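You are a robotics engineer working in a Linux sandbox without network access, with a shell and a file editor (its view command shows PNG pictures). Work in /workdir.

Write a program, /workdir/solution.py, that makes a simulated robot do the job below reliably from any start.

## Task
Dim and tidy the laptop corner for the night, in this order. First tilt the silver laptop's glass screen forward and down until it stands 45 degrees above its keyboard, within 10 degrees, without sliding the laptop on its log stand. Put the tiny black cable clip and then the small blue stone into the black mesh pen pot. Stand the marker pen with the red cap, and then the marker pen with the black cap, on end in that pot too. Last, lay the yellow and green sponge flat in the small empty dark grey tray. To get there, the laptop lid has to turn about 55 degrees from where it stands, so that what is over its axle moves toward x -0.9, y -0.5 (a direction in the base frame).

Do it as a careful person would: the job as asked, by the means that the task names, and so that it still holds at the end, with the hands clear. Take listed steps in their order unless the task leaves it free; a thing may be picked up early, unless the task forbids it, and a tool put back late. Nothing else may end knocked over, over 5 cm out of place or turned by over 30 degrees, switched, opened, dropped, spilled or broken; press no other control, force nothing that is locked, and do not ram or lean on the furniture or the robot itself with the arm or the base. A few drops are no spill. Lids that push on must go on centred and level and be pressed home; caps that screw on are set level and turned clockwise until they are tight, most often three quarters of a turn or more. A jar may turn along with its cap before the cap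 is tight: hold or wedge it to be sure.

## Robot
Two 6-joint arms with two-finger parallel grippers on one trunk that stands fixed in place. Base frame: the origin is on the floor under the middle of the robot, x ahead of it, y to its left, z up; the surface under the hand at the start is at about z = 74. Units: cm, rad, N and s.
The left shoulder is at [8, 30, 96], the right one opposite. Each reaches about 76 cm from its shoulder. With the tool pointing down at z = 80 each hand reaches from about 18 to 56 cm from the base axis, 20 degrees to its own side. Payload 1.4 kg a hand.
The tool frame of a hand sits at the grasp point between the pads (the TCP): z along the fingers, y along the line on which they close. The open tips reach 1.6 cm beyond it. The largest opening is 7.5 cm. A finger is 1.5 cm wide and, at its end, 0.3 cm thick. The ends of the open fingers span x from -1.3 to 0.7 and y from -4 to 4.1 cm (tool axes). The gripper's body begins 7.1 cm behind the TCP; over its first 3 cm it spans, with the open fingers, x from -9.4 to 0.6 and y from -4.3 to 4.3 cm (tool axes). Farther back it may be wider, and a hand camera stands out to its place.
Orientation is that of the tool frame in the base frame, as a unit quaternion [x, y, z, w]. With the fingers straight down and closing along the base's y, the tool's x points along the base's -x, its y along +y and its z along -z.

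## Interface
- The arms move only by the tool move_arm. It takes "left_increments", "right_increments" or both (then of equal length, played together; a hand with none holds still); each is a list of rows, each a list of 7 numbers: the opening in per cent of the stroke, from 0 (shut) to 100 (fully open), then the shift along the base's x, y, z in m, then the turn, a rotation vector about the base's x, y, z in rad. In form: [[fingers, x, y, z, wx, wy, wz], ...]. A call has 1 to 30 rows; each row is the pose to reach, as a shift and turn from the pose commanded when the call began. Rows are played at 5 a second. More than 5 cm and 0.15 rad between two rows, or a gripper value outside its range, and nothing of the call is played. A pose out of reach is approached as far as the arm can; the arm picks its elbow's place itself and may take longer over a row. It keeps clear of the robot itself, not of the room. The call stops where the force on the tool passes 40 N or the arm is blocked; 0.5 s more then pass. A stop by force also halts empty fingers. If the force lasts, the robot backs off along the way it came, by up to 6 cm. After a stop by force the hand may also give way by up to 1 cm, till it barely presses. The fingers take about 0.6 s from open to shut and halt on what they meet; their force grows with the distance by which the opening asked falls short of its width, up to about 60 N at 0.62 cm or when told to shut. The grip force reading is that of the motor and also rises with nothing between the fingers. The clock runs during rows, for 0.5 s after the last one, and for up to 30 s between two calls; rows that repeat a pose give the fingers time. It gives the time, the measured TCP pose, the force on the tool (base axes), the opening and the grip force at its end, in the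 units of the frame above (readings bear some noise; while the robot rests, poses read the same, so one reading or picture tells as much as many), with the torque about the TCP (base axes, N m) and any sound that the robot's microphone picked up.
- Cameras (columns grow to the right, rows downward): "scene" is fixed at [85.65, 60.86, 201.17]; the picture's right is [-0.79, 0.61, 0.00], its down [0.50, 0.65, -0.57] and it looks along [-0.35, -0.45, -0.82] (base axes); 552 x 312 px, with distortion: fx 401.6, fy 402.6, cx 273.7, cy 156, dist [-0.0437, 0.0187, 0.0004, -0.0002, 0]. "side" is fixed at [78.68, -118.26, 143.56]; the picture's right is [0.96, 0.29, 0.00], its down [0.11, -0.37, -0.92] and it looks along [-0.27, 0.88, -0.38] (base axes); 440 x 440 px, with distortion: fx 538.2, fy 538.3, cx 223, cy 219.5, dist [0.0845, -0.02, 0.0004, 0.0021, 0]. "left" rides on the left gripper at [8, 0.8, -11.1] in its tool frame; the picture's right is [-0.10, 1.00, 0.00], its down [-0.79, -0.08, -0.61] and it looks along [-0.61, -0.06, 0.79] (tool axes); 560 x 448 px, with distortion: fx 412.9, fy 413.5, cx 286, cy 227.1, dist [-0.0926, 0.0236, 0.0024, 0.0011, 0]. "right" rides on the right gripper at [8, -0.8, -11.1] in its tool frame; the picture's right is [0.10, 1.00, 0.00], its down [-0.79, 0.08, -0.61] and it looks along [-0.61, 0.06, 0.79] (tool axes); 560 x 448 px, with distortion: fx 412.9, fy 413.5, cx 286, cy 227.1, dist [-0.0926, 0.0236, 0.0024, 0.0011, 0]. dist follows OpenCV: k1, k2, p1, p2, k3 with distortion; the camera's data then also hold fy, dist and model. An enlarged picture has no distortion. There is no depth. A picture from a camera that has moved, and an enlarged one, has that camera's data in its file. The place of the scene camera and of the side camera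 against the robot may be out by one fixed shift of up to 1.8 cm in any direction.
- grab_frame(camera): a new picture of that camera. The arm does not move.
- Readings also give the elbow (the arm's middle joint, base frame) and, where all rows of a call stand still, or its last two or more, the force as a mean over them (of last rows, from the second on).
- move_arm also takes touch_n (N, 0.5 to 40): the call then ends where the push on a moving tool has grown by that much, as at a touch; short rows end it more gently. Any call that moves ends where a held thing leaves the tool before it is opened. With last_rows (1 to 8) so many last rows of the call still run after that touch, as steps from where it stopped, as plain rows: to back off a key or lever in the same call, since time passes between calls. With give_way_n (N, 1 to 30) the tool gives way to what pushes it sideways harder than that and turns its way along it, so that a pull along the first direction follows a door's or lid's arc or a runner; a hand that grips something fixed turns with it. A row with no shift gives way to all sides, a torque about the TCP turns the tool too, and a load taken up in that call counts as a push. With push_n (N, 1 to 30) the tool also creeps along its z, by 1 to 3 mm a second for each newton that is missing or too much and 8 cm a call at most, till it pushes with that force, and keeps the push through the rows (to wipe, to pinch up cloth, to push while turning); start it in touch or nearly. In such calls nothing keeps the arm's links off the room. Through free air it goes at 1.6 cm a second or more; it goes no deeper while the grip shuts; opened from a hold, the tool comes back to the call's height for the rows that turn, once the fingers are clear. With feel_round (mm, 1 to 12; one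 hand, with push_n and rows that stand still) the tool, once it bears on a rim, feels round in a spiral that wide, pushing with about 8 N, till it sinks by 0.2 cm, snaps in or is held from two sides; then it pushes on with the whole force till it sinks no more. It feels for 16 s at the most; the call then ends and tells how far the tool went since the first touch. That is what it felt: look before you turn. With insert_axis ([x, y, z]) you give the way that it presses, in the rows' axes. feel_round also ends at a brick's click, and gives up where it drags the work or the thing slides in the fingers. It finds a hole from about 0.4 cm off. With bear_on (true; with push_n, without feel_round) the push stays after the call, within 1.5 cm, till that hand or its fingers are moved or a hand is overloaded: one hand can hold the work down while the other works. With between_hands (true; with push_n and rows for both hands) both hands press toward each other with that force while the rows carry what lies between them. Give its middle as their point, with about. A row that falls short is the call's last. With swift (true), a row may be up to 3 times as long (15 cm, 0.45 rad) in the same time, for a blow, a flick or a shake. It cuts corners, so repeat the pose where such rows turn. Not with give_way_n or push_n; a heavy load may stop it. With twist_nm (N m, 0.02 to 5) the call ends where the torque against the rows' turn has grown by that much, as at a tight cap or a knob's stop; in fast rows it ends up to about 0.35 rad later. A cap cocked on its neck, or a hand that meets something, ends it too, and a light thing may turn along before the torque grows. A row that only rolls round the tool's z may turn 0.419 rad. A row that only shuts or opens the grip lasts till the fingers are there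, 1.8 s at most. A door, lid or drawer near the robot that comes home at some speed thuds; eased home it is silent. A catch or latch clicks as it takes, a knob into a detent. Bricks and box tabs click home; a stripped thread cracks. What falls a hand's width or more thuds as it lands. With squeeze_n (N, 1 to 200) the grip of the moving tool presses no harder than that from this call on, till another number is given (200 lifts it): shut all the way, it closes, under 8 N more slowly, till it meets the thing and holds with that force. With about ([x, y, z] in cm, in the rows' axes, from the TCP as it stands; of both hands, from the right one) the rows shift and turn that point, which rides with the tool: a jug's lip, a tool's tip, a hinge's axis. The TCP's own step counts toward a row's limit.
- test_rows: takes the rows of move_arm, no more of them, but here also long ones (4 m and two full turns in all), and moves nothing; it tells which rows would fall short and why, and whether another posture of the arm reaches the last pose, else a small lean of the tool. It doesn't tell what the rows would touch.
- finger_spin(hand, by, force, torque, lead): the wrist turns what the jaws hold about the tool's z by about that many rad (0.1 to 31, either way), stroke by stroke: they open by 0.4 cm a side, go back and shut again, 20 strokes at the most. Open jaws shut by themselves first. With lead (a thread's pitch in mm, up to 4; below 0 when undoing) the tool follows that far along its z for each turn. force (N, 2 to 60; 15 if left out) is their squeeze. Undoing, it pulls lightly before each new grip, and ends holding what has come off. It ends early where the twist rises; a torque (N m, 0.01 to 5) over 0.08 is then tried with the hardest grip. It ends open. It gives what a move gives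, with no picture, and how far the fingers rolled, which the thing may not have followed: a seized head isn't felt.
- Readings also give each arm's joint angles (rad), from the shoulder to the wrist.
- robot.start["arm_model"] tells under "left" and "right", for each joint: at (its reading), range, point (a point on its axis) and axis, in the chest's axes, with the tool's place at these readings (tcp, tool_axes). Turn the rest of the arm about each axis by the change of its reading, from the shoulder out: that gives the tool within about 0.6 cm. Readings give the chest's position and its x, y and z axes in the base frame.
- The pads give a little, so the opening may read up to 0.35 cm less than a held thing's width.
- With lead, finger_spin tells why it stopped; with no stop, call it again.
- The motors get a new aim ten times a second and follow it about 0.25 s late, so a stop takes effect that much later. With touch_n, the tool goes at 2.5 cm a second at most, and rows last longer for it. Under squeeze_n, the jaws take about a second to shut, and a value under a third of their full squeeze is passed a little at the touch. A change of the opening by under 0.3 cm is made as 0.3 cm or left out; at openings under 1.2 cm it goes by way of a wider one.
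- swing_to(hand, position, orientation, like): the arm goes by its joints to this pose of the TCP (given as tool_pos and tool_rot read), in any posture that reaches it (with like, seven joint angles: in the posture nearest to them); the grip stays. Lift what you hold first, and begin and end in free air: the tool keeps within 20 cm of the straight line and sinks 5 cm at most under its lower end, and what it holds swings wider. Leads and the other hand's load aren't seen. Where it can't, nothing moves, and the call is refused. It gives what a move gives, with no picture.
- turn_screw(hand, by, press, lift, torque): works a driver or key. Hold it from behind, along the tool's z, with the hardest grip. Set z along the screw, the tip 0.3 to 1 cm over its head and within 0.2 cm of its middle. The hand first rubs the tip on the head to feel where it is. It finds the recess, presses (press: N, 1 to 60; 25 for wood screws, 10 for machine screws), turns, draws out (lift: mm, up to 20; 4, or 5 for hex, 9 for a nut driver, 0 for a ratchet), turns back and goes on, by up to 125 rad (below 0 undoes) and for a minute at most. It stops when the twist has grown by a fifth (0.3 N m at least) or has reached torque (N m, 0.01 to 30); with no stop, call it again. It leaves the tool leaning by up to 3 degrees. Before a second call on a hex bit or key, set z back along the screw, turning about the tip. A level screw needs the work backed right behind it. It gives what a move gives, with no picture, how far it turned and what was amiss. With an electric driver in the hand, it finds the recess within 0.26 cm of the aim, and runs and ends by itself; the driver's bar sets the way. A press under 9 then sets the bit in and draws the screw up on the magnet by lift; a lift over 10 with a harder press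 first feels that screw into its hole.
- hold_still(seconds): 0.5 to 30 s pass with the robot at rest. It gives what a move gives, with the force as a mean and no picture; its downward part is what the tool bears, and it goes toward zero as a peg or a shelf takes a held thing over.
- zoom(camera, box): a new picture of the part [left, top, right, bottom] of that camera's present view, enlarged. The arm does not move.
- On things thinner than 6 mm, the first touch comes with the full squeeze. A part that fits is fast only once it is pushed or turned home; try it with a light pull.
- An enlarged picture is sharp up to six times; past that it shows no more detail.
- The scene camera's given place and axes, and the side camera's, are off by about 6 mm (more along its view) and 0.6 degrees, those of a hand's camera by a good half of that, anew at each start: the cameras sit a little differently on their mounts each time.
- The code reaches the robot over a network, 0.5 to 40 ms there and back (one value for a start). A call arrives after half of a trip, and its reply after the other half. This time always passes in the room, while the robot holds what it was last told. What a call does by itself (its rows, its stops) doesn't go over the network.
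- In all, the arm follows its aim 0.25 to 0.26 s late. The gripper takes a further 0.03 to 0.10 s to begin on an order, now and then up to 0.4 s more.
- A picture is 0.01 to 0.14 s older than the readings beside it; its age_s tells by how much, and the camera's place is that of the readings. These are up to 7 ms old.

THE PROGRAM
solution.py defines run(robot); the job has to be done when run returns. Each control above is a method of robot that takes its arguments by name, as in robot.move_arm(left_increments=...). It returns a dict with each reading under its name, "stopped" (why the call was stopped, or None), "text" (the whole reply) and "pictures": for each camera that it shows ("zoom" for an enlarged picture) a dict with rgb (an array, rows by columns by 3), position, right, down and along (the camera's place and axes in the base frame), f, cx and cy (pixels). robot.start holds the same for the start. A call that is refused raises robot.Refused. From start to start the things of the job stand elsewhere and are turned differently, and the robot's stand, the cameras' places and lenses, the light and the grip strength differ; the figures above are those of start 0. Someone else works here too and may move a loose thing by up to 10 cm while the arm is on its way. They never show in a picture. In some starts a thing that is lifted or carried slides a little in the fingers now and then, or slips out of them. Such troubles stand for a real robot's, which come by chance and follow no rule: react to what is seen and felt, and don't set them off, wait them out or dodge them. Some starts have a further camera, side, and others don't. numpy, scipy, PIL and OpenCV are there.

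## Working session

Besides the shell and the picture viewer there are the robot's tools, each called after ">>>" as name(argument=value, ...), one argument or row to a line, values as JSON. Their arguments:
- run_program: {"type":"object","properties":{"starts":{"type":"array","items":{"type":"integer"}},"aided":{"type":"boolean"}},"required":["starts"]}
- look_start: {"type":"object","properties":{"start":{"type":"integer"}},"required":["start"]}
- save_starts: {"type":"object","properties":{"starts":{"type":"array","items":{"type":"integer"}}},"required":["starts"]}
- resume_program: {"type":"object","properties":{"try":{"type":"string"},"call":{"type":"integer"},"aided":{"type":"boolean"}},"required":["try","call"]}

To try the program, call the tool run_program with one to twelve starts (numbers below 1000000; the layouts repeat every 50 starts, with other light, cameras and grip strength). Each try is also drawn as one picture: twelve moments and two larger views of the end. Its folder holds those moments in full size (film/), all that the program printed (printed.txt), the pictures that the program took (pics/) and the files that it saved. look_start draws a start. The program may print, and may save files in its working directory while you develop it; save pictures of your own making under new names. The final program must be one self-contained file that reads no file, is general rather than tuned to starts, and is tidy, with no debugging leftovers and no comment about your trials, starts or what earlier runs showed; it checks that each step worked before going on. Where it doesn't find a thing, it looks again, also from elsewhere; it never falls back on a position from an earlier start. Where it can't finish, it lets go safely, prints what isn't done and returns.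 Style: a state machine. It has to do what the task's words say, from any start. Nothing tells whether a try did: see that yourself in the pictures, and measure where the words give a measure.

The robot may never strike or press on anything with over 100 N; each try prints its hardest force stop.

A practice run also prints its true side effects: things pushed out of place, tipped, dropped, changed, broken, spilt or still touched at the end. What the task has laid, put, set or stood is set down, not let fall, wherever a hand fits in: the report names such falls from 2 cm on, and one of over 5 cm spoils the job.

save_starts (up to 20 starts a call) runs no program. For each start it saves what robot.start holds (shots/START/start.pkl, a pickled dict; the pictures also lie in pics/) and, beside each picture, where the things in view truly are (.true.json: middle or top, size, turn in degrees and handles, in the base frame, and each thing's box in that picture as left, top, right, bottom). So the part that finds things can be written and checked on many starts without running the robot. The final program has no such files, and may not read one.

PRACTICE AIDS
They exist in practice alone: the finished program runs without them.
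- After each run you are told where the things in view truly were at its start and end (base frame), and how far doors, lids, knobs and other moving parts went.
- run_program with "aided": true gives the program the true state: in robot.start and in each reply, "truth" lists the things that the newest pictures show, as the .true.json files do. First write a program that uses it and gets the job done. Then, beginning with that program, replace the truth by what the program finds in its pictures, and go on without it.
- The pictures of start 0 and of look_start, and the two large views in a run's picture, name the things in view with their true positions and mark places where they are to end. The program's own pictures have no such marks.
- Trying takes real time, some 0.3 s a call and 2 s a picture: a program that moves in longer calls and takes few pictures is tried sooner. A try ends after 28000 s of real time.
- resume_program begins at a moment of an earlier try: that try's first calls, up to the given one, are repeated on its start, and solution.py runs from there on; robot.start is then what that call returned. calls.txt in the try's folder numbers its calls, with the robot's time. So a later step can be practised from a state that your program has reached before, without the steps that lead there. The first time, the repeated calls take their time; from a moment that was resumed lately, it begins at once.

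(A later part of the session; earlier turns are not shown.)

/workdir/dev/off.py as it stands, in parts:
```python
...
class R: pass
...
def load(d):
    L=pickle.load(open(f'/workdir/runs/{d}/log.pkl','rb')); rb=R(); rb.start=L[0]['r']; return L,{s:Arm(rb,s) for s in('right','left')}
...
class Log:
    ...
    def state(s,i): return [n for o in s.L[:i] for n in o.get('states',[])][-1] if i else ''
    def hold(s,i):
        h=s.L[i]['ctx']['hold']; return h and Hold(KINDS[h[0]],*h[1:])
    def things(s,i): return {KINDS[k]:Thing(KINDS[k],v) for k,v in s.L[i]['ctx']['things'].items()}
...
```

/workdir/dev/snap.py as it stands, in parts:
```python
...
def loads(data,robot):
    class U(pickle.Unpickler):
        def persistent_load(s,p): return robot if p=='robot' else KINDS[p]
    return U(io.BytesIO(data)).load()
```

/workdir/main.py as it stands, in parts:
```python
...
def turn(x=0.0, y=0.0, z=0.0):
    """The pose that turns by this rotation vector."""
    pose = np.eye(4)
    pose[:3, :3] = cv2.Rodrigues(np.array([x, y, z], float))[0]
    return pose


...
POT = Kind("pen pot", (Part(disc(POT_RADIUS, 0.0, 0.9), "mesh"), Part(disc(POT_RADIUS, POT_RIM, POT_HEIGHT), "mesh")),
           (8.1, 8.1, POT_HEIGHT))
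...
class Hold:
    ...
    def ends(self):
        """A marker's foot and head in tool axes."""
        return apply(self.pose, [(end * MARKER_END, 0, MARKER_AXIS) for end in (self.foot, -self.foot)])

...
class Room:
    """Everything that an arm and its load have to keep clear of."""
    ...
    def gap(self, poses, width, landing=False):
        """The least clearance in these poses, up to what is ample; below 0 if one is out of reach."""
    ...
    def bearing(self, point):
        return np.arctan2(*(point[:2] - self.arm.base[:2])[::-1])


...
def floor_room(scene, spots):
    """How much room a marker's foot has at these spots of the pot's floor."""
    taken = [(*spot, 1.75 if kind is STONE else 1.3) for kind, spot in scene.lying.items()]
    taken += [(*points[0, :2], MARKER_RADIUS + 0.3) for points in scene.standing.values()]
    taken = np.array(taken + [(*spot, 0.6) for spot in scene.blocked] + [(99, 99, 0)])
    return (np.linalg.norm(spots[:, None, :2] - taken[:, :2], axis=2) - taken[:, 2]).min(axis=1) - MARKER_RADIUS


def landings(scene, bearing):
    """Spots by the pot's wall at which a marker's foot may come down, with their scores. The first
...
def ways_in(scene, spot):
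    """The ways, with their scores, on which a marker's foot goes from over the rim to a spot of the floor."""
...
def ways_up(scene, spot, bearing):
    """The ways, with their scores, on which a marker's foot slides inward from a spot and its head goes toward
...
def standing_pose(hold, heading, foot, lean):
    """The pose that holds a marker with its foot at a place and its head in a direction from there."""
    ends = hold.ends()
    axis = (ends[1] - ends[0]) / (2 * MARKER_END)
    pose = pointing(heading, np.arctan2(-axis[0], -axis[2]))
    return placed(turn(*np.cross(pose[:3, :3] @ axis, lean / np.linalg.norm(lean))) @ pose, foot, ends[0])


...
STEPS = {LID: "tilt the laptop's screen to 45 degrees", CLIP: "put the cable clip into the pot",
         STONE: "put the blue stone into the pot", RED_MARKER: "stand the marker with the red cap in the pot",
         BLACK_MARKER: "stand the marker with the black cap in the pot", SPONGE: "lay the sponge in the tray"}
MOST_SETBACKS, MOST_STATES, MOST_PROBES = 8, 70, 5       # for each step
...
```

```bash
cd /workdir/dev && cat t41.py; python3 t41.py 032_start14 2>&1 | tail -60; cat t49.py; python3 t49.py 032_start14 | tail; cat ev.py
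```

```text
# markers in the pot by call: offset of the middle, z, tilt, foot z
from off import *
for d in sys.argv[1:]:
    G=Log(d); base=getattr(G,'base',0); print(d); last=None; p0=None; st=''
    for i,o in enumerate(G.L):
        T=o['r'].get('truth',[]); p=[t for t in T if t['name']=='pen pot' and 'centre' in t]
        ms=[t for t in T if t['name']=='marker pen' and p and np.linalg.norm(np.array(t['centre'])-p[0]['centre'])<6.5 and t['centre'][2]>78]
        if p and ms:
            p0=p0 or p[0]['centre']; op=o['args'].get('right_increments',[[0]])[-1][0] if o['name']=='move_arm' else 0
            s=' '.join('(%.1f %.1f %.1f t%d f%.1f)'%(*(np.array(t['centre'])-p[0]['centre']+[0,0,78.9]),t['tilt'],t['foot_top_z'][0]) for t in ms)+' pot %.1f %.1f t%d'%(*(np.array(p[0]['centre'])-p0)[:2],p[0]['tilt'])
            if s!=last: print(' ',base+i,st[:7],'o%d'%op,s)
            last=s
        st=o.get('states',[st])[-1]
032_start14
  110 stand o0 (-0.5 -1.6 84.3 t84 f77.4) pot 0.0 0.0 t0
  111 stand o0 (-0.5 -1.5 82.0 t83 f75.2) pot -0.1 -0.3 t0
  112 stand o0 (-0.4 -1.5 81.2 t84 f74.3) pot -0.1 -0.3 t0
  113 stand o0 (-0.8 -2.2 81.2 t92 f74.4) pot -0.1 -0.3 t0
  114 stand o0 (-0.8 -2.1 81.3 t93 f74.5) pot -0.1 -0.3 t0
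  115 stand o0 (-0.8 -2.0 81.2 t93 f74.4) pot 0.0 -0.3 t0
  116 stand o80 (-0.8 -1.8 81.2 t92 f74.4) pot 0.0 -0.3 t0
  117 stand o80 (-0.6 -1.7 81.1 t90 f74.4) pot 0.0 -0.3 t0
  144 stand o0 (-0.6 -1.7 81.1 t90 f74.4) (-0.4 1.8 84.3 t82 f77.4) pot 0.0 -0.3 t0
  145 stand o0 (-0.7 -1.7 81.1 t90 f74.4) (-0.4 1.8 83.6 t83 f76.7) pot 0.6 0.0 t0
  146 stand o0 (-0.7 -1.7 81.1 t90 f74.4) (-0.4 1.9 83.6 t83 f76.7) pot 0.6 0.0 t0
  147 stand o0 (-0.7 -1.7 81.1 t90 f74.4) (-0.3 1.8 83.6 t83 f76.8) pot 0.6 0.0 t0
  148 stand o0 (-0.7 -1.7 81.1 t90 f74.4) pot 0.6 0.0 t0
  156 stand o0 (-0.7 -1.7 81.1 t90 f74.4) (0.1 1.6 84.2 t88 f77.4) pot 0.6 0.0 t0
  157 stand o0 (-0.7 -1.7 81.1 t90 f74.4) (0.4 1.8 83.6 t90 f76.7) pot 0.9 0.2 t0
  160 stand o0 (-0.7 -1.7 81.1 t90 f74.4) pot 0.9 0.2 t0
  168 stand o0 (-0.7 -1.7 81.1 t90 f74.4) (0.8 1.7 83.8 t95 f76.9) pot 0.9 0.2 t0
  169 stand o0 (-0.7 -1.7 81.1 t90 f74.4) (0.6 1.6 83.5 t97 f76.6) pot 1.8 0.7 t0
  171 stand o0 (-0.7 -1.7 81.1 t90 f74.4) pot 1.8 0.7 t0
  182 stand o0 (-0.7 -1.7 81.1 t90 f74.4) (-0.2 1.5 83.9 t75 f77.1) pot 1.8 0.7 t0
  183 stand o0 (-0.7 -1.7 81.1 t90 f74.4) (0.0 1.5 82.5 t75 f75.7) pot 1.8 0.7 t0
  184 stand o0 (-0.7 -1.7 81.1 t90 f74.4) (0.8 1.8 82.4 t76 f75.6) pot 1.8 0.7 t0
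  185 stand o0 (-0.7 -1.7 81.1 t90 f74.4) (0.9 1.8 82.4 t76 f75.6) pot 1.8 0.7 t0
  186 stand o0 (-0.7 -1.7 81.1 t90 f74.4) pot 1.8 0.7 t0
  206 stand o0 (-0.7 -1.8 81.1 t90 f74.4) (2.2 0.5 84.3 t92 f77.4) pot 1.9 0.8 t0
  207 stand o0 (-0.7 -1.8 81.1 t90 f74.4) (1.9 0.6 83.6 t94 f76.7) pot 2.6 1.0 t0
  210 stand o0 (-0.7 -1.8 81.1 t90 f74.4) pot 2.6 1.0 t0
  220 stand o0 (-0.7 -1.8 81.1 t90 f74.4) (-0.5 1.3 84.0 t93 f77.2) pot 2.6 1.0 t0
  221 stand o0 (-0.7 -1.8 81.1 t90 f74.4) (-0.2 1.5 83.5 t95 f76.6) pot 2.9 1.1 t0
  222 stand o0 (-0.7 -1.7 81.1 t90 f74.4) (-0.3 1.5 83.5 t96 f76.6) pot 3.0 1.1 t0
  223 stand o0 (-0.7 -1.7 81.1 t90 f74.4) (-0.2 1.6 83.5 t96 f76.6) pot 3.0 1.1 t0
  224 stand o0 (-0.8 -1.8 81.1 t90 f74.4) (-0.2 2.6 83.4 t96 f76.5) pot 3.6 0.7 t0
  225 stand o0 (-0.8 -1.7 81.1 t90 f74.4) (-0.2 2.6 83.4 t96 f76.5) pot 3.7 0.5 t0
  226 stand o0 (-0.9 -1.6 81.1 t90 f74.4) (-0.2 2.6 83.4 t96 f76.5) pot 4.0 0.2 t0
  227 stand o0 (-0.9 -1.6 81.1 t90 f74.4) (-0.1 2.6 83.4 t96 f76.5) pot 4.0 0.2 t0
  228 stand o0 (-0.9 -1.7 81.2 t90 f74.4) (0.1 2.4 83.9 t98 f77.0) pot 4.2 0.5 t0
  229 recover o0 (-0.9 -1.7 81.1 t90 f74.4) pot 4.2 0.5 t0
# floor contents: true places from the pot's middle (base axes) by call
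from off import *
for d in sys.argv[1:]:
    G=Log(d); last=None
    for i,o in enumerate(G.L):
        T=o['r'].get('truth',[]); p=[t for t in T if t['name']=='pen pot' and 'centre' in t]
        if not p: continue
        s=[(t['name'][-5:],(np.array(t['centre'])-p[0]['centre']+[0,0,78.9]).round(1).tolist(),t.get('yaw')) for t in T if t['name'] in('cable clip','blue stone') and np.linalg.norm(np.array(t['centre'])-p[0]['centre'])<5 and t['centre'][2]<78.5]
        k=np.array([x[1] for x in s])
        if s and (last is None or k.shape!=last.shape or np.abs(k-last).max()>.35): print(i,G.state(i),s); last=k
60 put_in [(' clip', [-2.3, 0.2, 75.2], -1.0)]
84 put_in [(' clip', [-2.1, 0.5, 75.2], -3.0), ('stone', [0.5, 0.8, 75.6], 123.0)]
157 stand [(' clip', [-2.1, 0.5, 75.2], -7.0), ('stone', [1.0, 0.9, 75.6], 116.0)]
184 stand [(' clip', [-1.6, 0.7, 75.4], -10.0), ('stone', [1.6, 0.9, 75.6], 107.0)]
186 stand [(' clip', [-2.3, 0.3, 75.2], -6.0), ('stone', [1.7, 0.8, 75.6], 107.0)]
224 stand [(' clip', [-2.3, 0.4, 75.2], -11.0), ('stone', [2.1, 0.6, 75.6], 99.0)]
# end state of aided runs
from off import *
def lean(t):
    a=np.linspace(0,1.5,151); lo=np.array([min(t['foot_top_z'][0],74.4)]); z=t['centre'][2]
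    if t['foot_top_z'][0]>74.6: return -abs(90-t['tilt'])
    return max(abs(90-t['tilt']),np.degrees(a[12:][np.argmin(abs(74.4+6.72*np.cos(a)+.85*np.sin(a)-z)[12:])]) if z<81.05 else 0)
for d in sys.argv[1:]:
    G=Log(d); last={}; first={}
    for o in G.L:
        seen={}
        for t in o['r'].get('truth',[]):
            if 'centre' in t or t['name']=='laptop lid': seen.setdefault(t['name'],[]).append(t)
        for n,ts in seen.items():
            if n!='marker pen' or len(ts)==2: last[n]=ts; first.setdefault(n,ts)
    P=last['pen pot'][0]; p=np.array(P['centre']); R=turn(z=np.radians(P['yaw']))[:2,:2]
    rel=lambda t:((np.array(t['centre'])-p)[:2]@R).round(1)
    s=f"{d} lid {last['laptop lid'][0]['now']} pot moved {np.linalg.norm(p-first['pen pot'][0]['centre']):.1f}"; s=s.replace('_start','_')
    for n in('cable clip','blue stone'): s+=f" | {n[-5:]} {rel(last[n][0])} z{last[n][0]['centre'][2]}"
    for t in last['marker pen']: s+=f" | pen {rel(t)} z{t['centre'][2]} lean {lean(t):.0f} foot {t.get('foot_top_z',[0])[0]}"
    s+=f" | sponge {(np.array(last['sponge'][0]['centre'])-last['parts tray'][0]['centre']).round(1)} {last['sponge'][0]['top_z']}"
    print(s.replace('  ',' ').replace('[ ','['))
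```

```bash
cd /workdir && sed -n 1,135p src/p3_vision.py; cat dev/t9.py; cat dev/snap.py
```

```text
# ----------------------------------------------------------------------------------- things

@dataclass(frozen=True, eq=False)
class Part:
    """A convex part of a thing."""
    points: np.ndarray
    colour: str                      # the map that shows its inside ...
    cue: str = "light"               # ... and the one that rises across its outline
    say: float = 1.0                 # its weight in the thing's match


@dataclass(frozen=True, eq=False)
class Kind:
    """What a thing looks like, in its own axes; its plainest part comes first."""
    name: str
    parts: tuple
    size: tuple
    yaws: int = 1                    # how many directions are tried in a search ...
    period: float = np.pi            # ... over this angle, after which it looks the same

    @property
    def points(self):
        return np.vstack([part.points for part in self.parts])


MARKER_AXIS, MARKER_END, MARKER_RADIUS = 0.9, 6.72, 0.95
POT_RADIUS, POT_WALL, POT_FLOOR, POT_RIM, POT_HEIGHT = 4.05, 0.22, 0.4, 9.15, 9.8
TRAY_FLOOR, TRAY_INSIDE = 0.3, (12.0, 7.6)
LID_LENGTH, LID_WIDTH, HINGE_HEIGHT = 22.2, 33.0, 84.7
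SCREEN_BOTTOM, SCREEN_TOP, SCREEN_WIDTH = 2.0, 21.6, 32.1
PAGE_BOTTOM, PAGE_TOP = 2.6, 19.9                         # the white page on the screen
BARREL = rod(-6.03, 1.92, 0.84, MARKER_AXIS)


def marker_kind(name, colour):
    """A marker lies along x with its cap ahead; a plug of the cap's colour ends its white barrel."""
    parts = (Part(rod(1.95, 6.66, MARKER_RADIUS, MARKER_AXIS), colour, "blue light"),
             Part(rod(-MARKER_END, -6.03, 0.8, MARKER_AXIS), colour, "blue light", say=0.3),
             Part(BARREL, "white", "tone", say=0.7))
    return Kind(name, parts, (13.5, 1.9, 1.85), yaws=48, period=2 * np.pi)


CLIP = Kind("cable clip", (Part(slab(2.1, 1.5, 0.3, 0.2, 1.05, x=0.05), "black"),
                           Part(slab(0.45, 1.36, 0.2, 1.05, 2.1, x=0.8), "black", say=0.5)),
            (2.2, 1.6, 2.3), yaws=12, period=2 * np.pi)
PEBBLE = np.r_[slab(3.3, 2.6, 1.25, 0.5, 1.6), slab(2.7, 2.0, 0.95, 0.05, 2.2)]
STONE = Kind("blue stone", (Part(PEBBLE, "blue", "red light"),), (3.4, 2.8, 2.4), yaws=6)
RED_MARKER = marker_kind("marker with the red cap", "red")
BLACK_MARKER = marker_kind("marker with the black cap", "black")
MARKERS = (RED_MARKER, BLACK_MARKER)
SPONGE = Kind("sponge", (Part(slab(9.5, 6.5, 0.8, 0.1, 3.0), "sponge", "blue light"),), (9.5, 6.5, 3.2), yaws=12)
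# The sponge in the tray, by its green pad or else by its bulk. Here x runs across it, so a side on the rim raises x.
LAID_SPONGES = [Kind("sponge", (Part(slab(6.5, 9.5, 0.8, bottom, 3.1), colour, "not " + colour),), (6.5, 9.5, 3.2))
                for bottom, colour in ((2.55, "green"), (0.1, "sponge"))]
TRAY = Kind("tray", (Part(slab(12.9, 8.4, 0.75, 0.1, 1.4), "grey"),), (12.9, 8.4, 1.5), yaws=18)
POT = Kind("pen pot", (Part(disc(POT_RADIUS, 0.0, 0.9), "mesh"), Part(disc(POT_RADIUS, POT_RIM, POT_HEIGHT), "mesh")),
           (8.1, 8.1, POT_HEIGHT))
# The lid's axes: x from the hinge to the top edge, y along the hinge, z out of its back.
SCREEN = np.array(list(product((SCREEN_BOTTOM, SCREEN_TOP), (-SCREEN_WIDTH / 2, SCREEN_WIDTH / 2), (0.0,))))
LID = Kind("laptop lid", (Part(SCREEN, "glow", "gloom"),), (LID_LENGTH, LID_WIDTH, 0.5))
DESK_KINDS = (POT, SPONGE, TRAY, RED_MARKER, BLACK_MARKER, STONE, CLIP)

# How far the five numbers of a thing's state may be from where they were first thought to be.
ON_DESK = np.array([30.0, 30.0, 0.03, 1.0, 1e-3])
ON_STAND = np.array([30.0, 30.0, 0.3, 1.0, 1.0])


def thing_pose(state):
    """A thing's pose from its x, y, z, its yaw and the angle by which its x axis is raised."""
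    return shift(*state[:3]) @ turn(z=state[3]) @ turn(y=-state[4])


@dataclass(eq=False)
class Thing:
    """A thing at one place. When it has moved, a new Thing takes over."""
    kind: Kind
    state: np.ndarray
    cue: str = None                  # what shows its outline where it does not lie on the bare desk

    def __post_init__(self):
        self.state = np.array(self.state, float)
        self.leeway = ON_STAND if self.kind is LID else ON_DESK
        self.expected = np.r_[self.state[:2], HINGE_HEIGHT if self.kind is LID else DESK, self.state[3:]]

    @property
    def pose(self):
        return thing_pose(self.state)

    @property
    def motion(self):
        """How it shifts and turns with each number of its state (6 x 5)."""
        motion = np.eye(6, 5)
        motion[3:, 3:] = np.c_[UP, toward(self.state[3] - np.pi / 2)]
        return motion

    def copy(self):
        return replace(self)

    def distance(self, other):
        return np.linalg.norm(self.state[:2] - other.state[:2])

    def resembles(self, other):
        """Whether this may be the other, seen by a camera whose place is only roughly known."""
        turned = wrapped(self.state[3] - other.state[3], self.kind.period)
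        return self.distance(other) < 6 and (abs(turned) < 0.4 or self.kind is STONE)

    def covers(self, point, margin):
        return np.all(np.abs(apply(invert(self.pose), point)[:2]) < np.array(self.kind.size[:2]) / 2 + margin)


@dataclass
class Outline:
    """Points of a thing, in its axes, with the edges that a picture shows for them."""
    points: np.ndarray
    normals: np.ndarray
    pixels: np.ndarray
    parts: np.ndarray                # the part that each point belongs to
    tried: np.ndarray                # for each part, how many points were in view
    shown: float                     # the share of the whole outline that is in view


# --------------------------------------------------------------------------------- pictures

CELL = 0.3
MAP_X, MAP_Y = np.meshgrid(12 + CELL * np.arange(216), -66 + CELL * np.arange(270))
EDGE_NOISE = 2.0


def cells_at(points):
    return (points[:, :2] - [MAP_X[0, 0], MAP_Y[0, 0]]) / CELL


def ramp(values, low, high):
    return np.clip((np.float32(values) - low) / (high - low), 0, 1)

from off import *
from multiprocessing import Pool
def setup(st):
    rb=R(); rb.start=pickle.load(open(f'../shots/{st}/start.pkl','rb')); A=Arm(rb,'right'); L=Arm(rb,'left'); S=Scene([A,L]); S.things=true_things(shot_truth(st))
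    px,py=S.things[LID].state[:2]
    free=((MAP_X<px+5)&(np.hypot(MAP_X-px+15.8,MAP_Y-py+80)>5.5)&(np.hypot(MAP_X-px+6,MAP_Y-py+72)>5.5)).astype(np.uint8)
    S.clutter=CELL*(cv2.distanceTransform(free,cv2.DIST_L2,3)-cv2.distanceTransform(1-free,cv2.DIST_L2,3))
    return S,A,L
def desc(p): return 'none' if p is None else f'{p.score:.1f}/t{np.arccos(-p.pose[2,2]):.2f}'
def one(st):
    S,A,L=setup(st); out=f'{st:2d} '; rng=np.random.default_rng(st)
    if len(S.things)<8: return out+'missing truth'
    S.things[LID].state[4]=45*DEG; L.joints=L.solve(REST['left'])
    S.things.pop(CLIP); S.things.pop(STONE); a=rng.uniform(-2,2); S.lying={STONE:1.6*toward(a)[:2],CLIP:2.0*toward(a+rng.uniform(1.8,4.5))[:2]}
    for K in MARKERS:
        t0=time.time(); g,direct=plan_grasp(S,A,S.things[K]); S.things.pop(K); out+=' | '
        if g is None: out+='NOGRASP'; continue
        g.hold.width={CLIP:1.6,STONE:2.7}.get(K,1.9)
        if not direct:
            out+='RE '; rests=[resting(K,p.pose@g.hold.pose) for p in plan_setting_down(Room(S,A,g.hold),g.hold)]
            g=next((x[0] for x in (plan_grasp(S,A,r) for r in rests) if x[1]),None)
            if g is None: out+='NOPLACE'; continue
        p=plan_placing(S,A,g.hold); out+=(desc(g)+' '+desc(p) if K in (*MARKERS,SPONGE) or p is None else 'ok')
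        if K is STONE: a=rng.uniform(0,6.3); S.lying={STONE:1.7*toward(a)[:2],CLIP:2.2*toward(a+rng.uniform(1.8,4.5))[:2]}
        if K in MARKERS and p:
            f,l=p.way[-1]; l=l*[1.3,1.3,1]; l=l/np.linalg.norm(l)
            out+=f' r{floor_room(S,p.way[-3][0][None])[0]:.1f} L{np.degrees(np.arccos(l[2])):.0f}'; S.standing[K]=np.linspace(f,f+13.4*l,18); out+=f' best{floor_room(S,ring(2.8,24)).max():.1f}'*(K is RED_MARKER); S.make_way(f[:2])
        if time.time()-t0>2: out+=f' {time.time()-t0:.0f}s'
    return out
if __name__=='__main__':
    with Pool(2) as p:
        for o in p.imap(one,[int(a) for a in sys.argv[1:]] or range(40)): print(o,flush=True)
import pickle,io,main
from main import *
KINDS={k.name:k for k in (*DESK_KINDS,LID)}
def _state(v): return {k:x for k,x in v.__dict__.items() if k not in('rgb','maps','hidden')}
View.__getstate__=_state
def dumps(job):
    class P(pickle.Pickler):
        def persistent_id(s,o): return 'robot' if o is job.robot else o.name if isinstance(o,Kind) and KINDS.get(o.name) is o else None
    b=io.BytesIO(); P(b).dump({k:v for k,v in job.__dict__.items() if not callable(v) or k=='robot'}); return b.getvalue()
def loads(data,robot):
    class U(pickle.Unpickler):
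        def persistent_load(s,p): return robot if p=='robot' else KINDS[p]
    return U(io.BytesIO(data)).load()
```

```bash
cd /workdir/dev && cat > t50.py <<'E'
# planner scores per spot at a snapshot
from off import *
import zlib,snap
run,call=sys.argv[1].split(':')
first,data=pickle.load(open(f'/workdir/runs/{run}/snaps.pkl','rb'))[int(call)][0]
D=snap.loads(zlib.decompress(data),R()); S=D['scene']; A=D['right']; hold=D['hold']
print(first,'lying',{k.name:v for k,v in S.lying.items()},'standing',{k.name:v[[0,-1]] for k,v in S.standing.items()},'pot',S.things[POT].state,hold.ends())
room=Room(S,A,hold,(hold.kind,)); mid=room.pot.state[:3]; b=room.bearing(mid); op=hold.width+1.6; print('bearing',b)
for spot,sc in landings(S,b):
    I=sorted(ways_in(S,spot),key=lambda w:-w[0])[:10]; U=sorted(ways_up(S,spot,b),key=lambda w:-w[0])[:10]
    s=f'{spot[:2]} free {floor_room(S,spot[None])[0]:.1f} sc {sc:.1f} in {I[0][0]:.1f} up {U[0][0]:.1f} |'
    for t in (0,-.35,.35,-.7,.7,-1.05,1.05):
        def fc(ways,steps):
            for score,way in ways:
                g=room.gap((standing_pose(hold,b+t,mid+way[k][0],way[k][1]) for k in steps),op,landing=True)
                if g>.25: return '%.1f'%(score+2*min(g,1))
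            return 'x'
        s+=f' {fc(I,(-1,0,-5,-3))}/{fc(U,(-1,))}'
    print(s)
E
python3 t50.py 032_start14:135
```

```text
offer lying {'blue stone': array([0.47, 0.51]), 'cable clip': array([-2.4,  0.4])} standing {'marker with the red cap': array([[-0.48, -2.  ,  0.8 ],
       [ 0.19, -1.86, 13.42]])} pot [ 59.63 -13.4   74.     0.05   0.  ] [[11.05  0.    4.49]
 [-1.87 -0.    0.8 ]]
bearing 0.30018593559535006
[2.8 0. ] free -0.3 sc -0.5 in 1.5 up -2.4 | x/-3.3 x/-3.1 x/-1.0 1.8/-2.1 x/-2.8 2.2/-2.4 x/-3.7
[2.7  0.72] free -0.5 sc -1.2 in 1.6 up -2.6 | x/-2.6 x/-2.0 2.1/-2.3 x/-1.3 1.9/-1.8 2.3/-2.3 x/-2.5
[2.42 1.4 ] free -0.6 sc -1.6 in 1.7 up -2.7 | 2.7/-2.5 x/-1.2 x/-2.4 2.6/-2.0 1.7/-1.1 2.3/-2.0 2.2/-1.8
[1.98 1.98] free -0.6 sc -1.7 in 1.8 up -2.7 | 2.7/-1.7 2.3/-2.1 x/-1.9 2.9/-1.4 1.7/-2.3 2.7/-2.3 2.7/x
[1.4  2.42] free -0.6 sc -1.6 in 1.9 up -2.7 | 3.1/-1.2 x/-1.4 x/-2.6 3.4/-0.7 1.2/-2.5 3.1/-2.0 3.2/-1.3
[0.72 2.7 ] free -0.5 sc -1.3 in 1.6 up -2.6 | 2.3/-1.5 3.0/-0.6 2.2/-1.8 2.4/-0.6 0.9/-1.7 2.1/-1.3 2.7/-1.8
[0.  2.8] free -0.4 sc -0.7 in 1.6 up -2.4 | 2.8/-0.7 2.8/-0.4 2.0/-1.3 3.4/-0.4 x/-2.9 3.5/-0.4 2.1/-2.4
[-0.72  2.7 ] free -0.2 sc 0.0 in 1.6 up -2.3 | 2.6/-0.3 3.1/-0.3 1.8/-1.4 3.6/-0.3 x/-2.2 3.6/-0.3 x/-1.1
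[-1.4   2.42] free -0.0 sc 0.9 in 1.6 up -2.1 | 2.4/-0.1 2.9/-0.1 x/-0.7 3.4/-0.1 x/-1.9 3.6/-0.1 x/-2.6
[-1.98  1.98] free -0.6 sc -1.8 in 1.8 up -2.0 | 2.5/-0.0 3.4/0.0 x/-0.7 3.8/0.0 1.7/x 3.6/0.0 2.5/-2.2
[-2.42  1.4 ] free -1.2 sc -3.4 in 1.7 up -2.5 | 2.9/-0.8 3.5/-0.5 x/-1.2 3.2/-0.5 1.6/-2.0 3.7/-0.5 x/-2.9
[-2.7   0.72] free -1.8 sc -3.8 in 1.6 up -3.1 | 2.4/-1.7 2.9/-1.1 x/-2.2 2.5/-1.1 x/-4.5 3.6/-1.1 x/x
[-2.8  0. ] free -1.7 sc -3.8 in 1.5 up -3.9 | 2.6/-2.2 2.2/-2.7 2.1/-3.2 3.5/-2.5 x/-3.7 3.5/-1.9 x/-5.0
[-2.7  -0.72] free -1.1 sc -3.1 in 0.5 up -4.7 | 1.6/-3.0 1.3/-3.3 1.3/-3.7 1.2/-2.9 x/-4.4 2.4/-2.7 x/-6.0
[-2.42 -1.4 ] free -0.4 sc -1.1 in -1.2 up -5.6 | -0.6/-3.8 -0.1/-3.7 -0.3/-5.0 0.1/-3.6 x/-6.2 0.2/-3.8 x/x
[-1.98 -1.98] free -0.7 sc -2.1 in -2.9 up -6.7 | -2.2/-4.7 -2.3/-4.7 -2.0/-5.9 -2.1/-5.0 x/-7.0 -1.9/-5.0 x/-8.1
[-1.4  -2.42] free -1.2 sc -3.3 in -4.6 up -8.0 | -4.4/-6.1 -4.3/-6.6 -5.1/-7.4 -4.9/-8.9 x/-8.1 -4.4/-6.0 x/-9.1
[-0.72 -2.7 ] free -1.4 sc -3.6 in -7.1 up -8.6 | -6.3/-6.6 -6.8/-8.7 -6.5/-7.9 -8.0/-7.9 -8.5/-8.3 -5.9/-7.4 x/-9.0
[-0.  -2.8] free -1.3 sc -3.4 in -7.5 up -8.1 | -7.9/-8.0 -8.3/-6.9 -7.8/-8.3 x/-7.3 -7.5/-8.6 -7.9/-7.3 x/-8.3
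[ 0.72 -2.7 ] free -0.8 sc -2.5 in -5.9 up -7.3 | -8.2/-6.4 -8.8/-6.4 -6.0/-6.7 x/-7.6 -5.2/-8.1 x/-7.0 -6.1/x
[ 1.4  -2.42] free -0.3 sc -0.3 in -2.7 up -6.5 | x/-5.2 x/-6.3 -4.7/-6.7 x/-5.7 -3.3/x -3.5/-6.5 -4.2/-7.0
[ 1.98 -1.98] free 0.2 sc 1.9 in -1.1 up -5.7 | x/-5.2 x/-4.5 -4.7/-4.6 -0.5/-5.6 -1.7/-5.2 -0.7/-5.1 -2.9/-6.5
[ 2.42 -1.4 ] free 0.0 sc 1.1 in 0.4 up -4.6 | x/-3.0 x/-5.0 x/-4.1 x/-4.4 -0.9/-5.2 1.2/-4.4 1.1/x
[ 2.7  -0.72] free -0.1 sc 0.3 in 1.1 up -3.4 | 1.8/-2.8 x/-3.8 x/-2.5 x/-3.9 -1.0/-2.5 2.5/-2.7 1.7/-3.3
```

```bash
cd /workdir/dev && ls ../runs | tr '\n' ' '; cat > t51.py <<'E'
# stone/clip: release place and resting place from the pot's middle (radial, tangential to the arm's bearing)
from off import *
import glob
for d in sorted(sum([glob.glob(f'../runs/{a}_*') for a in sys.argv[1:]],[])):
    d=d.split('/')[-1]
    try: G=Log(d)
    except Exception as e: continue
    out=d
    for n in('cable clip','blue stone'):
        tr=[]
        for i,o in enumerate(G.L):
            T=o['r'].get('truth',[]); p=[t for t in T if t['name']=='pen pot' and 'centre' in t]; s=[t for t in T if t['name']==n and 'centre' in t]
            if not p or not s: continue
            v=np.array(s[0]['centre'])-p[0]['centre']+[0,0,78.9]; b=np.arctan2(p[0]['centre'][1]+30,p[0]['centre'][0]-6)
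            if np.linalg.norm(v[:2])<4: tr.append((i,G.state(i),turn(z=-b)[:3,:3]@v,s[0].get('yaw',0)-np.degrees(b)))
        held=[t for t in tr if t[1]=='put_in' and t[2][2]>78.5]; rest=[t for t in tr if t[2][2]<78.5]
        if held and rest: out+=f' | {n[-5:]} rel {held[-1][2].round(1)} rest {rest[0][2].round(1)} r{np.linalg.norm(rest[0][2][:2]):.1f} y{rest[0][3]%180:.0f} end r{np.linalg.norm(rest[-1][2][:2]):.1f}'
    print(out.replace('  ',' ').replace('[ ','['))
E
python3 t51.py 023 024 026 027 032
```

```text
002_start1 004_start0 005_start7 006_start16 006_start38 006_start5 007_start7 008_start0 009_start0 010_start0 010_start50 011_start50 012_start12 012_start27 012_start3 013_start1 014_start1 015_start0 015_start4 016_start12 016_start4 017_start12 017_start4 017_start57 018_start4 019_start4 020_start62 021_start62 022_start62 023_start112 023_start2 023_start3 023_start9 024_start15 024_start16 024_start18 024_start19 024_start20 024_start23 025_start19 026_start10 026_start22 026_start27 026_start30 026_start32 026_start33 026_start38 026_start7 027_start13 027_start22 027_start28 027_start38 027_start5 027_start8 028_start28 029_start28 030_start28 031_start28 032_start11 032_start14 032_start17 032_start21 032_start28 032_start6 023_start112 | clip rel [1.2 0. 81.4] rest [-1.6 -1.4 75.5] r2.1 y121 end r2.6 | stone rel [0.9 -0. 83.1] rest [1.3 0.2 75.6] r1.3 y149 end r1.8
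023_start2 | clip rel [0.6 0. 81.3] rest [-0.8 -0.7 75.5] r1.1 y167 end r2.2 | stone rel [0.1 0. 82.5] rest [0.9 -0. 76.1] r0.9 y67 end r1.1
023_start3 | clip rel [1.  0.1 81.9] rest [-1.6 -0.6 75.2] r1.7 y49 end r2.4 | stone rel [-0.3 0.1 82.3] rest [0.9 -0.9 75.8] r1.3 y56 end r1.3
023_start9 | clip rel [0.8 0.2 81.3] rest [-2.3 -0.3 75.2] r2.3 y130 end r1.9 | stone rel [0.8 0.1 83. ] rest [0.9 -0.4 75.6] r1.0 y8 end r1.2
024_start15 | clip rel [1.  0.2 81.6] rest [-1.9 0.7 75.1] r2.0 y109 end r2.0 | stone rel [0.3 0.1 82.8] rest [1.4 0.4 75.8] r1.4 y38 end r1.4
024_start16 | clip rel [0.9 0.1 81.6] rest [1. -1.4 75.5] r1.7 y169 end r1.7 | stone rel [1.7 0.1 83.1] rest [0.1 1.5 75.8] r1.5 y3 end r1.6
024_start18 | clip rel [1.2 0.1 81.6] rest [-1.5 0.7 75.5] r1.7 y5 end r2.1 | stone rel [0.4 -0.1 82.7] rest [1.  0.3 75.6] r1.1 y171 end r1.3
024_start19 | clip rel [0.8 0. 82.2] rest [1.4 0.5 75.1] r1.5 y147 end r1.8 | stone rel [0.9 0.1 82.6] rest [-1.1 -1.5 75.6] r1.8 y43 end r1.9
024_start20 | clip rel [1.1 0.3 81.5] rest [-0.9 0.9 75.1] r1.3 y166 end r2.1 | stone rel [0.4 0.2 82.9] rest [0.4 1.3 75.6] r1.3 y2 end r1.4
024_start23 | clip rel [1.2 0.1 81.8] rest [-0.8 0.8 75.2] r1.2 y15 end r2.1 | stone rel [0.7 0.2 82.6] rest [0.  0.5 76.2] r0.5 y23 end r0.9
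026_start10 | clip rel [1.2 0.1 81.2] rest [-1. -0.4 75.2] r1.1 y104 end r1.5 | stone rel [0.5 0.1 82.5] rest [0.4 -1.4 75.8] r1.5 y48 end r1.7
026_start27 | clip rel [1.  0.3 81.4] rest [-1. -1.3 75.2] r1.7 y54 end r2.4 | stone rel [0.3 0.1 82.9] rest [1.2 0.6 75.6] r1.3 y160 end r2.0
026_start30 | clip rel [1.3 0. 82. ] rest [0.6 -1.3 75.2] r1.5 y42 end r2.3 | stone rel [0.1 0.1 82.3] rest [-1.4 1.1 75.8] r1.8 y144 end r1.7
026_start32 | clip rel [1.3 0.3 82. ] rest [-0.6 0.1 75.5] r0.6 y179 end r1.5 | stone rel [0.3 -0. 82.2] rest [0.7 1.1 75.8] r1.3 y106 end r1.4
026_start33 | clip rel [0.9 0.1 81.5] rest [-1.1 1. 75.2] r1.5 y48 end r2.5 | stone rel [0.2 0.2 82.4] rest [-0.4 -0.6 75.6] r0.7 y19 end r1.8
026_start7 | clip rel [1.3 0.1 81.6] rest [-1.6 0.6 75.5] r1.7 y58 end r2.2 | stone rel [0.9 0. 83. ] rest [1.7 0.1 75.6] r1.7 y4 end r1.9
027_start13 | clip rel [1.6 -0.1 81.2] rest [-1.3 -1. 75.1] r1.7 y11 end r2.2 | stone rel [0.3 -0.1 82.2] rest [2.  0.4 75.6] r2.0 y99 end r2.1
027_start22 | clip rel [1.2 0.1 81.7] rest [0.3 2.1 75.5] r2.1 y72 end r1.3 | stone rel [0.4 0.3 83. ] rest [0.8 -1.7 75.6] r1.8 y72 end r1.9
027_start28 | clip rel [0.9 0. 81.5] rest [-0.4 1.8 75.5] r1.9 y84 end r2.2 | stone rel [0.2 0.2 82.4] rest [-0.6 -0.9 75.8] r1.0 y104 end r1.3
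027_start38 | clip rel [0.8 0.2 81.7] rest [1. -0.8 75.5] r1.3 y168 end r2.2 | stone rel [0.4 0.3 82.7] rest [-0.9 0.6 75.8] r1.1 y53 end r1.9
027_start5 | clip rel [1.2 0.1 81.6] rest [-0.1 -0.8 75.2] r0.8 y119 end r2.1 | stone rel [0.4 0. 82.5] rest [-0.  1.4 75.8] r1.4 y101 end r1.6
027_start8 | clip rel [1.4 0.1 81.5] rest [-1.5 -0.2 75.5] r1.5 y127 end r2.2 | stone rel [0.4 0.1 82.2] rest [0.5 -0.5 75.8] r0.7 y28 end r1.8
032_start11 | clip rel [0.6 0.2 81.4] rest [-0.3 2. 75.2] r2.0 y58 end r2.4 | stone rel [0.1 -0.2 83. ] rest [0.6 -0.3 75.6] r0.7 y154 end r1.1
032_start14 | clip rel [1. -0.2 81.7] rest [-2.1 0.9 75.2] r2.3 y162 end r2.3 | stone rel [-0.2 0.1 82.5] rest [0.7 0.6 75.6] r0.9 y106 end r2.2
032_start17 | clip rel [1.1 0.2 82.6] rest [1.3 0.4 75.2] r1.3 y179 end r1.3 | stone rel [0.8 0.2 83.7] rest [1.1 0.4 77.2] r1.1 y75 end r1.7
032_start21 | clip rel [0.8 0.1 81.4] rest [0.6 -0.1 75.5] r0.6 y6 end r1.9 | stone rel [0.4 0. 82.9] rest [0.2 0.8 76.1] r0.8 y157 end r2.1
032_start28 | clip rel [0.8 0.1 81.8] rest [0.9 -1.8 75.2] r2.0 y166 end r2.6 | stone rel [0.4 0.2 82.7] rest [0.1 1.5 75.8] r1.6 y143 end r1.7
032_start6 | clip rel [1.3 -0.1 81.2] rest [-1.2 0.7 75.5] r1.3 y164 end r2.1 | stone rel [0.6 0. 82.8] rest [-0.3 -1.3 75.8] r1.3 y49 end r1.5
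```

```bash
cd /workdir && for d in runs/02[3467]_* runs/032_*; do echo -n "$(basename $d): "; grep -oE "short [-0-9.]+|red cap in the pot|black cap in the pot" $d/trace.txt | sed 's/short //;s/red cap in the pot/|/;s/black cap in the pot/|/' | tr '\n' ' '; echo; done; grep -n "def search_pot_floor" -A48 src/p3_vision.py; grep -n "def search_standing" -A32 src/p3_vision.py
```

```text
023_start112: 
023_start2: 
023_start3: 
023_start9: 
024_start15: 
024_start16: 
024_start18: 
024_start19: 
024_start20: 
024_start23: 
026_start10: 0.22 | 2.99 1.46 0.45 | 
026_start22: 
026_start27: 0.03 | -0.04 | 
026_start30: 0.21 | 0.17 | 
026_start32: 0.12 | 0.5 2.33 0.14 | 
026_start33: 0.23 | 0.03 | 
026_start38: 
026_start7: 0.15 | 0.13 | 
027_start13: 0.15 | 0.28 | 
027_start22: 2.42 0.43 | 0.09 | 
027_start28: 0.37 | | 
027_start38: 0.18 | 0.33 | 
027_start5: 0.1 | 0.05 | 
027_start8: 0.15 | 0.37 | 
032_start11: 0.09 | -0.03 | 
032_start14: 0.29 | 2.52 2.54 2.93 1.93 17.23 2.61 2.72 | 
032_start17: 0.02 | 0.07 | 
032_start21: 0.02 | 2.54 2.61 1.44 0.18 | 
032_start28: 0.17 | 0.22 | 
032_start6: 0.08 | 0.13 | 
516:def search_pot_floor(views, pot, stone_is_in):
517-    """Where the clip and the stone show on the pot's floor, as seen from its middle."""
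518-    spots = np.array([spot for spot in product(np.arange(-2.6, 2.7, 0.2), repeat=2) if np.hypot(*spot) < 2.7])
519-    patch = np.r_[disc(1.0, 0, 0)[:32:4], disc(0.5, 0, 0)[:32:4]]
520-
521-    def relative(colour, radius, height):
522-        points = pot.state[:3] + np.c_[spots, np.full(len(spots), POT_FLOOR + height)][:, None] + radius * patch
523-        values = [sample(view.map(colour), view.project(points)).mean(axis=1) for view in views]
524-        return np.mean(values, axis=0)
525-
526-    found, light = {}, relative("light", 0.85, 0.0)
527-    if stone_is_in:
528-        blueness = relative("blueness", 1.4, 1.3)
529-        if blueness.max() - np.percentile(blueness, 25) > 0.1:
530-            found[STONE] = spots[blueness.argmax()]
531-    clear = np.linalg.norm(spots - found.get(STONE, 99), axis=1) > 2.5
532-    if light[clear].min() < 0.85 * np.median(light):
533-        found[CLIP] = spots[clear][light[clear].argmin()]
534-    return found
535-
536-
537-def search_standing(kind, foot_end, views, pot):
538-    """How well these pictures show a marker that stands in the pot, and points along its axis."""
539-    feet = np.array([foot for foot in product(*[np.arange(-3, 3.1, 0.5)] * 2, (0, 1.2, 2.4)) if np.hypot(*foot[:2]) < 3.1])
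540-    feet = feet + POT_FLOOR * UP
541-    rests = np.r_[ring(2.9, 36, POT_HEIGHT), ring(1.9, 12, POT_HEIGHT), ring(0.8, 5, POT_HEIGHT)]
542-    axes = (rests - feet[:, None]).reshape(-1, 1, 3)
543-    axes /= np.linalg.norm(axes, axis=2, keepdims=True)
544-    along = np.linspace(0.4, 2 * MARKER_END - 0.4, 18)
545-    points = pot.state[:3] + np.repeat(feet, len(rests), axis=0)[:, None] + along[:, None] * axes
546-    coloured = np.abs(foot_end * (MARKER_END - along) + 2) > 4
547-    total, seen = 0, 0
548-    for view in views:
549-        across = np.cross(axes, points[:, :1] - view.camera[:3, 3])
550-        across /= np.linalg.norm(across, axis=2, keepdims=True)
551-        pixels = [view.project(points + offset * across) for offset in (-0.5, 0.5, -1.25, 1.25)]
552-        inside = [np.where(coloured, sample(view.map(kind.parts[0].colour), at), sample(view.map("white"), at))
553-                  for at in pixels[:2]]
554-        tones = [sample(view.map("tone"), at) for at in pixels]
555-        steps = [np.tanh(np.linalg.norm(tones[side] - tones[side + 2], axis=2) / 0.5) for side in (0, 1)]
556-        shown = sample(view.hidden, pixels[0], outside=1) == 0
557-        total += (np.minimum(*inside) * (steps[0] + steps[1]) / 2 * shown).sum(axis=1)
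558-        seen += shown.sum(axis=1)
559-    quality = total / np.maximum(seen, 0.6 * len(along) * len(views))
560-    return quality.max(), points[quality.argmax()]
561-
562-
563-def search_tray(views, tray):
564-    """The sponge in or over the tray, as one of LAID_SPONGES, or None."""
537:def search_standing(kind, foot_end, views, pot):
538-    """How well these pictures show a marker that stands in the pot, and points along its axis."""
539-    feet = np.array([foot for foot in product(*[np.arange(-3, 3.1, 0.5)] * 2, (0, 1.2, 2.4)) if np.hypot(*foot[:2]) < 3.1])
540-    feet = feet + POT_FLOOR * UP
541-    rests = np.r_[ring(2.9, 36, POT_HEIGHT), ring(1.9, 12, POT_HEIGHT), ring(0.8, 5, POT_HEIGHT)]
542-    axes = (rests - feet[:, None]).reshape(-1, 1, 3)
543-    axes /= np.linalg.norm(axes, axis=2, keepdims=True)
544-    along = np.linspace(0.4, 2 * MARKER_END - 0.4, 18)
545-    points = pot.state[:3] + np.repeat(feet, len(rests), axis=0)[:, None] + along[:, None] * axes
546-    coloured = np.abs(foot_end * (MARKER_END - along) + 2) > 4
547-    total, seen = 0, 0
548-    for view in views:
549-        across = np.cross(axes, points[:, :1] - view.camera[:3, 3])
550-        across /= np.linalg.norm(across, axis=2, keepdims=True)
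551-        pixels = [view.project(points + offset * across) for offset in (-0.5, 0.5, -1.25, 1.25)]
552-        inside = [np.where(coloured, sample(view.map(kind.parts[0].colour), at), sample(view.map("white"), at))
553-                  for at in pixels[:2]]
554-        tones = [sample(view.map("tone"), at) for at in pixels]
555-        steps = [np.tanh(np.linalg.norm(tones[side] - tones[side + 2], axis=2) / 0.5) for side in (0, 1)]
556-        shown = sample(view.hidden, pixels[0], outside=1) == 0
557-        total += (np.minimum(*inside) * (steps[0] + steps[1]) / 2 * shown).sum(axis=1)
558-        seen += shown.sum(axis=1)
559-    quality = total / np.maximum(seen, 0.6 * len(along) * len(views))
560-    return quality.max(), points[quality.argmax()]
561-
562-
563-def search_tray(views, tray):
564-    """The sponge in or over the tray, as one of LAID_SPONGES, or None."""
565-    for kind in LAID_SPONGES:
566-        seeds = [Thing(kind, (*apply(tray.pose, (x, y, TRAY_FLOOR + z)), tray.state[3] + np.pi / 2, 0))
567-                 for x, y, z in product((0, -1.5, 1.5), (0, -1, 1), (0, 2.5))]
568-        quality, sponge = max(((fit(seed, views, np.array([1, 1, 1, 0.2, 0.3])), seed) for seed in seeds),
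569-                              key=lambda find: find[0])
grep: runs/023_start2/trace.txt: No such file or directory
grep: runs/023_start3/trace.txt: No such file or directory
grep: runs/023_start9/trace.txt: No such file or directory
grep: runs/024_start15/trace.txt: No such file or directory
grep: runs/024_start16/trace.txt: No such file or directory
grep: runs/024_start18/trace.txt: No such file or directory
grep: runs/024_start19/trace.txt: No such file or directory
grep: runs/024_start20/trace.txt: No such file or directory
grep: runs/024_start23/trace.txt: No such file or directory
```

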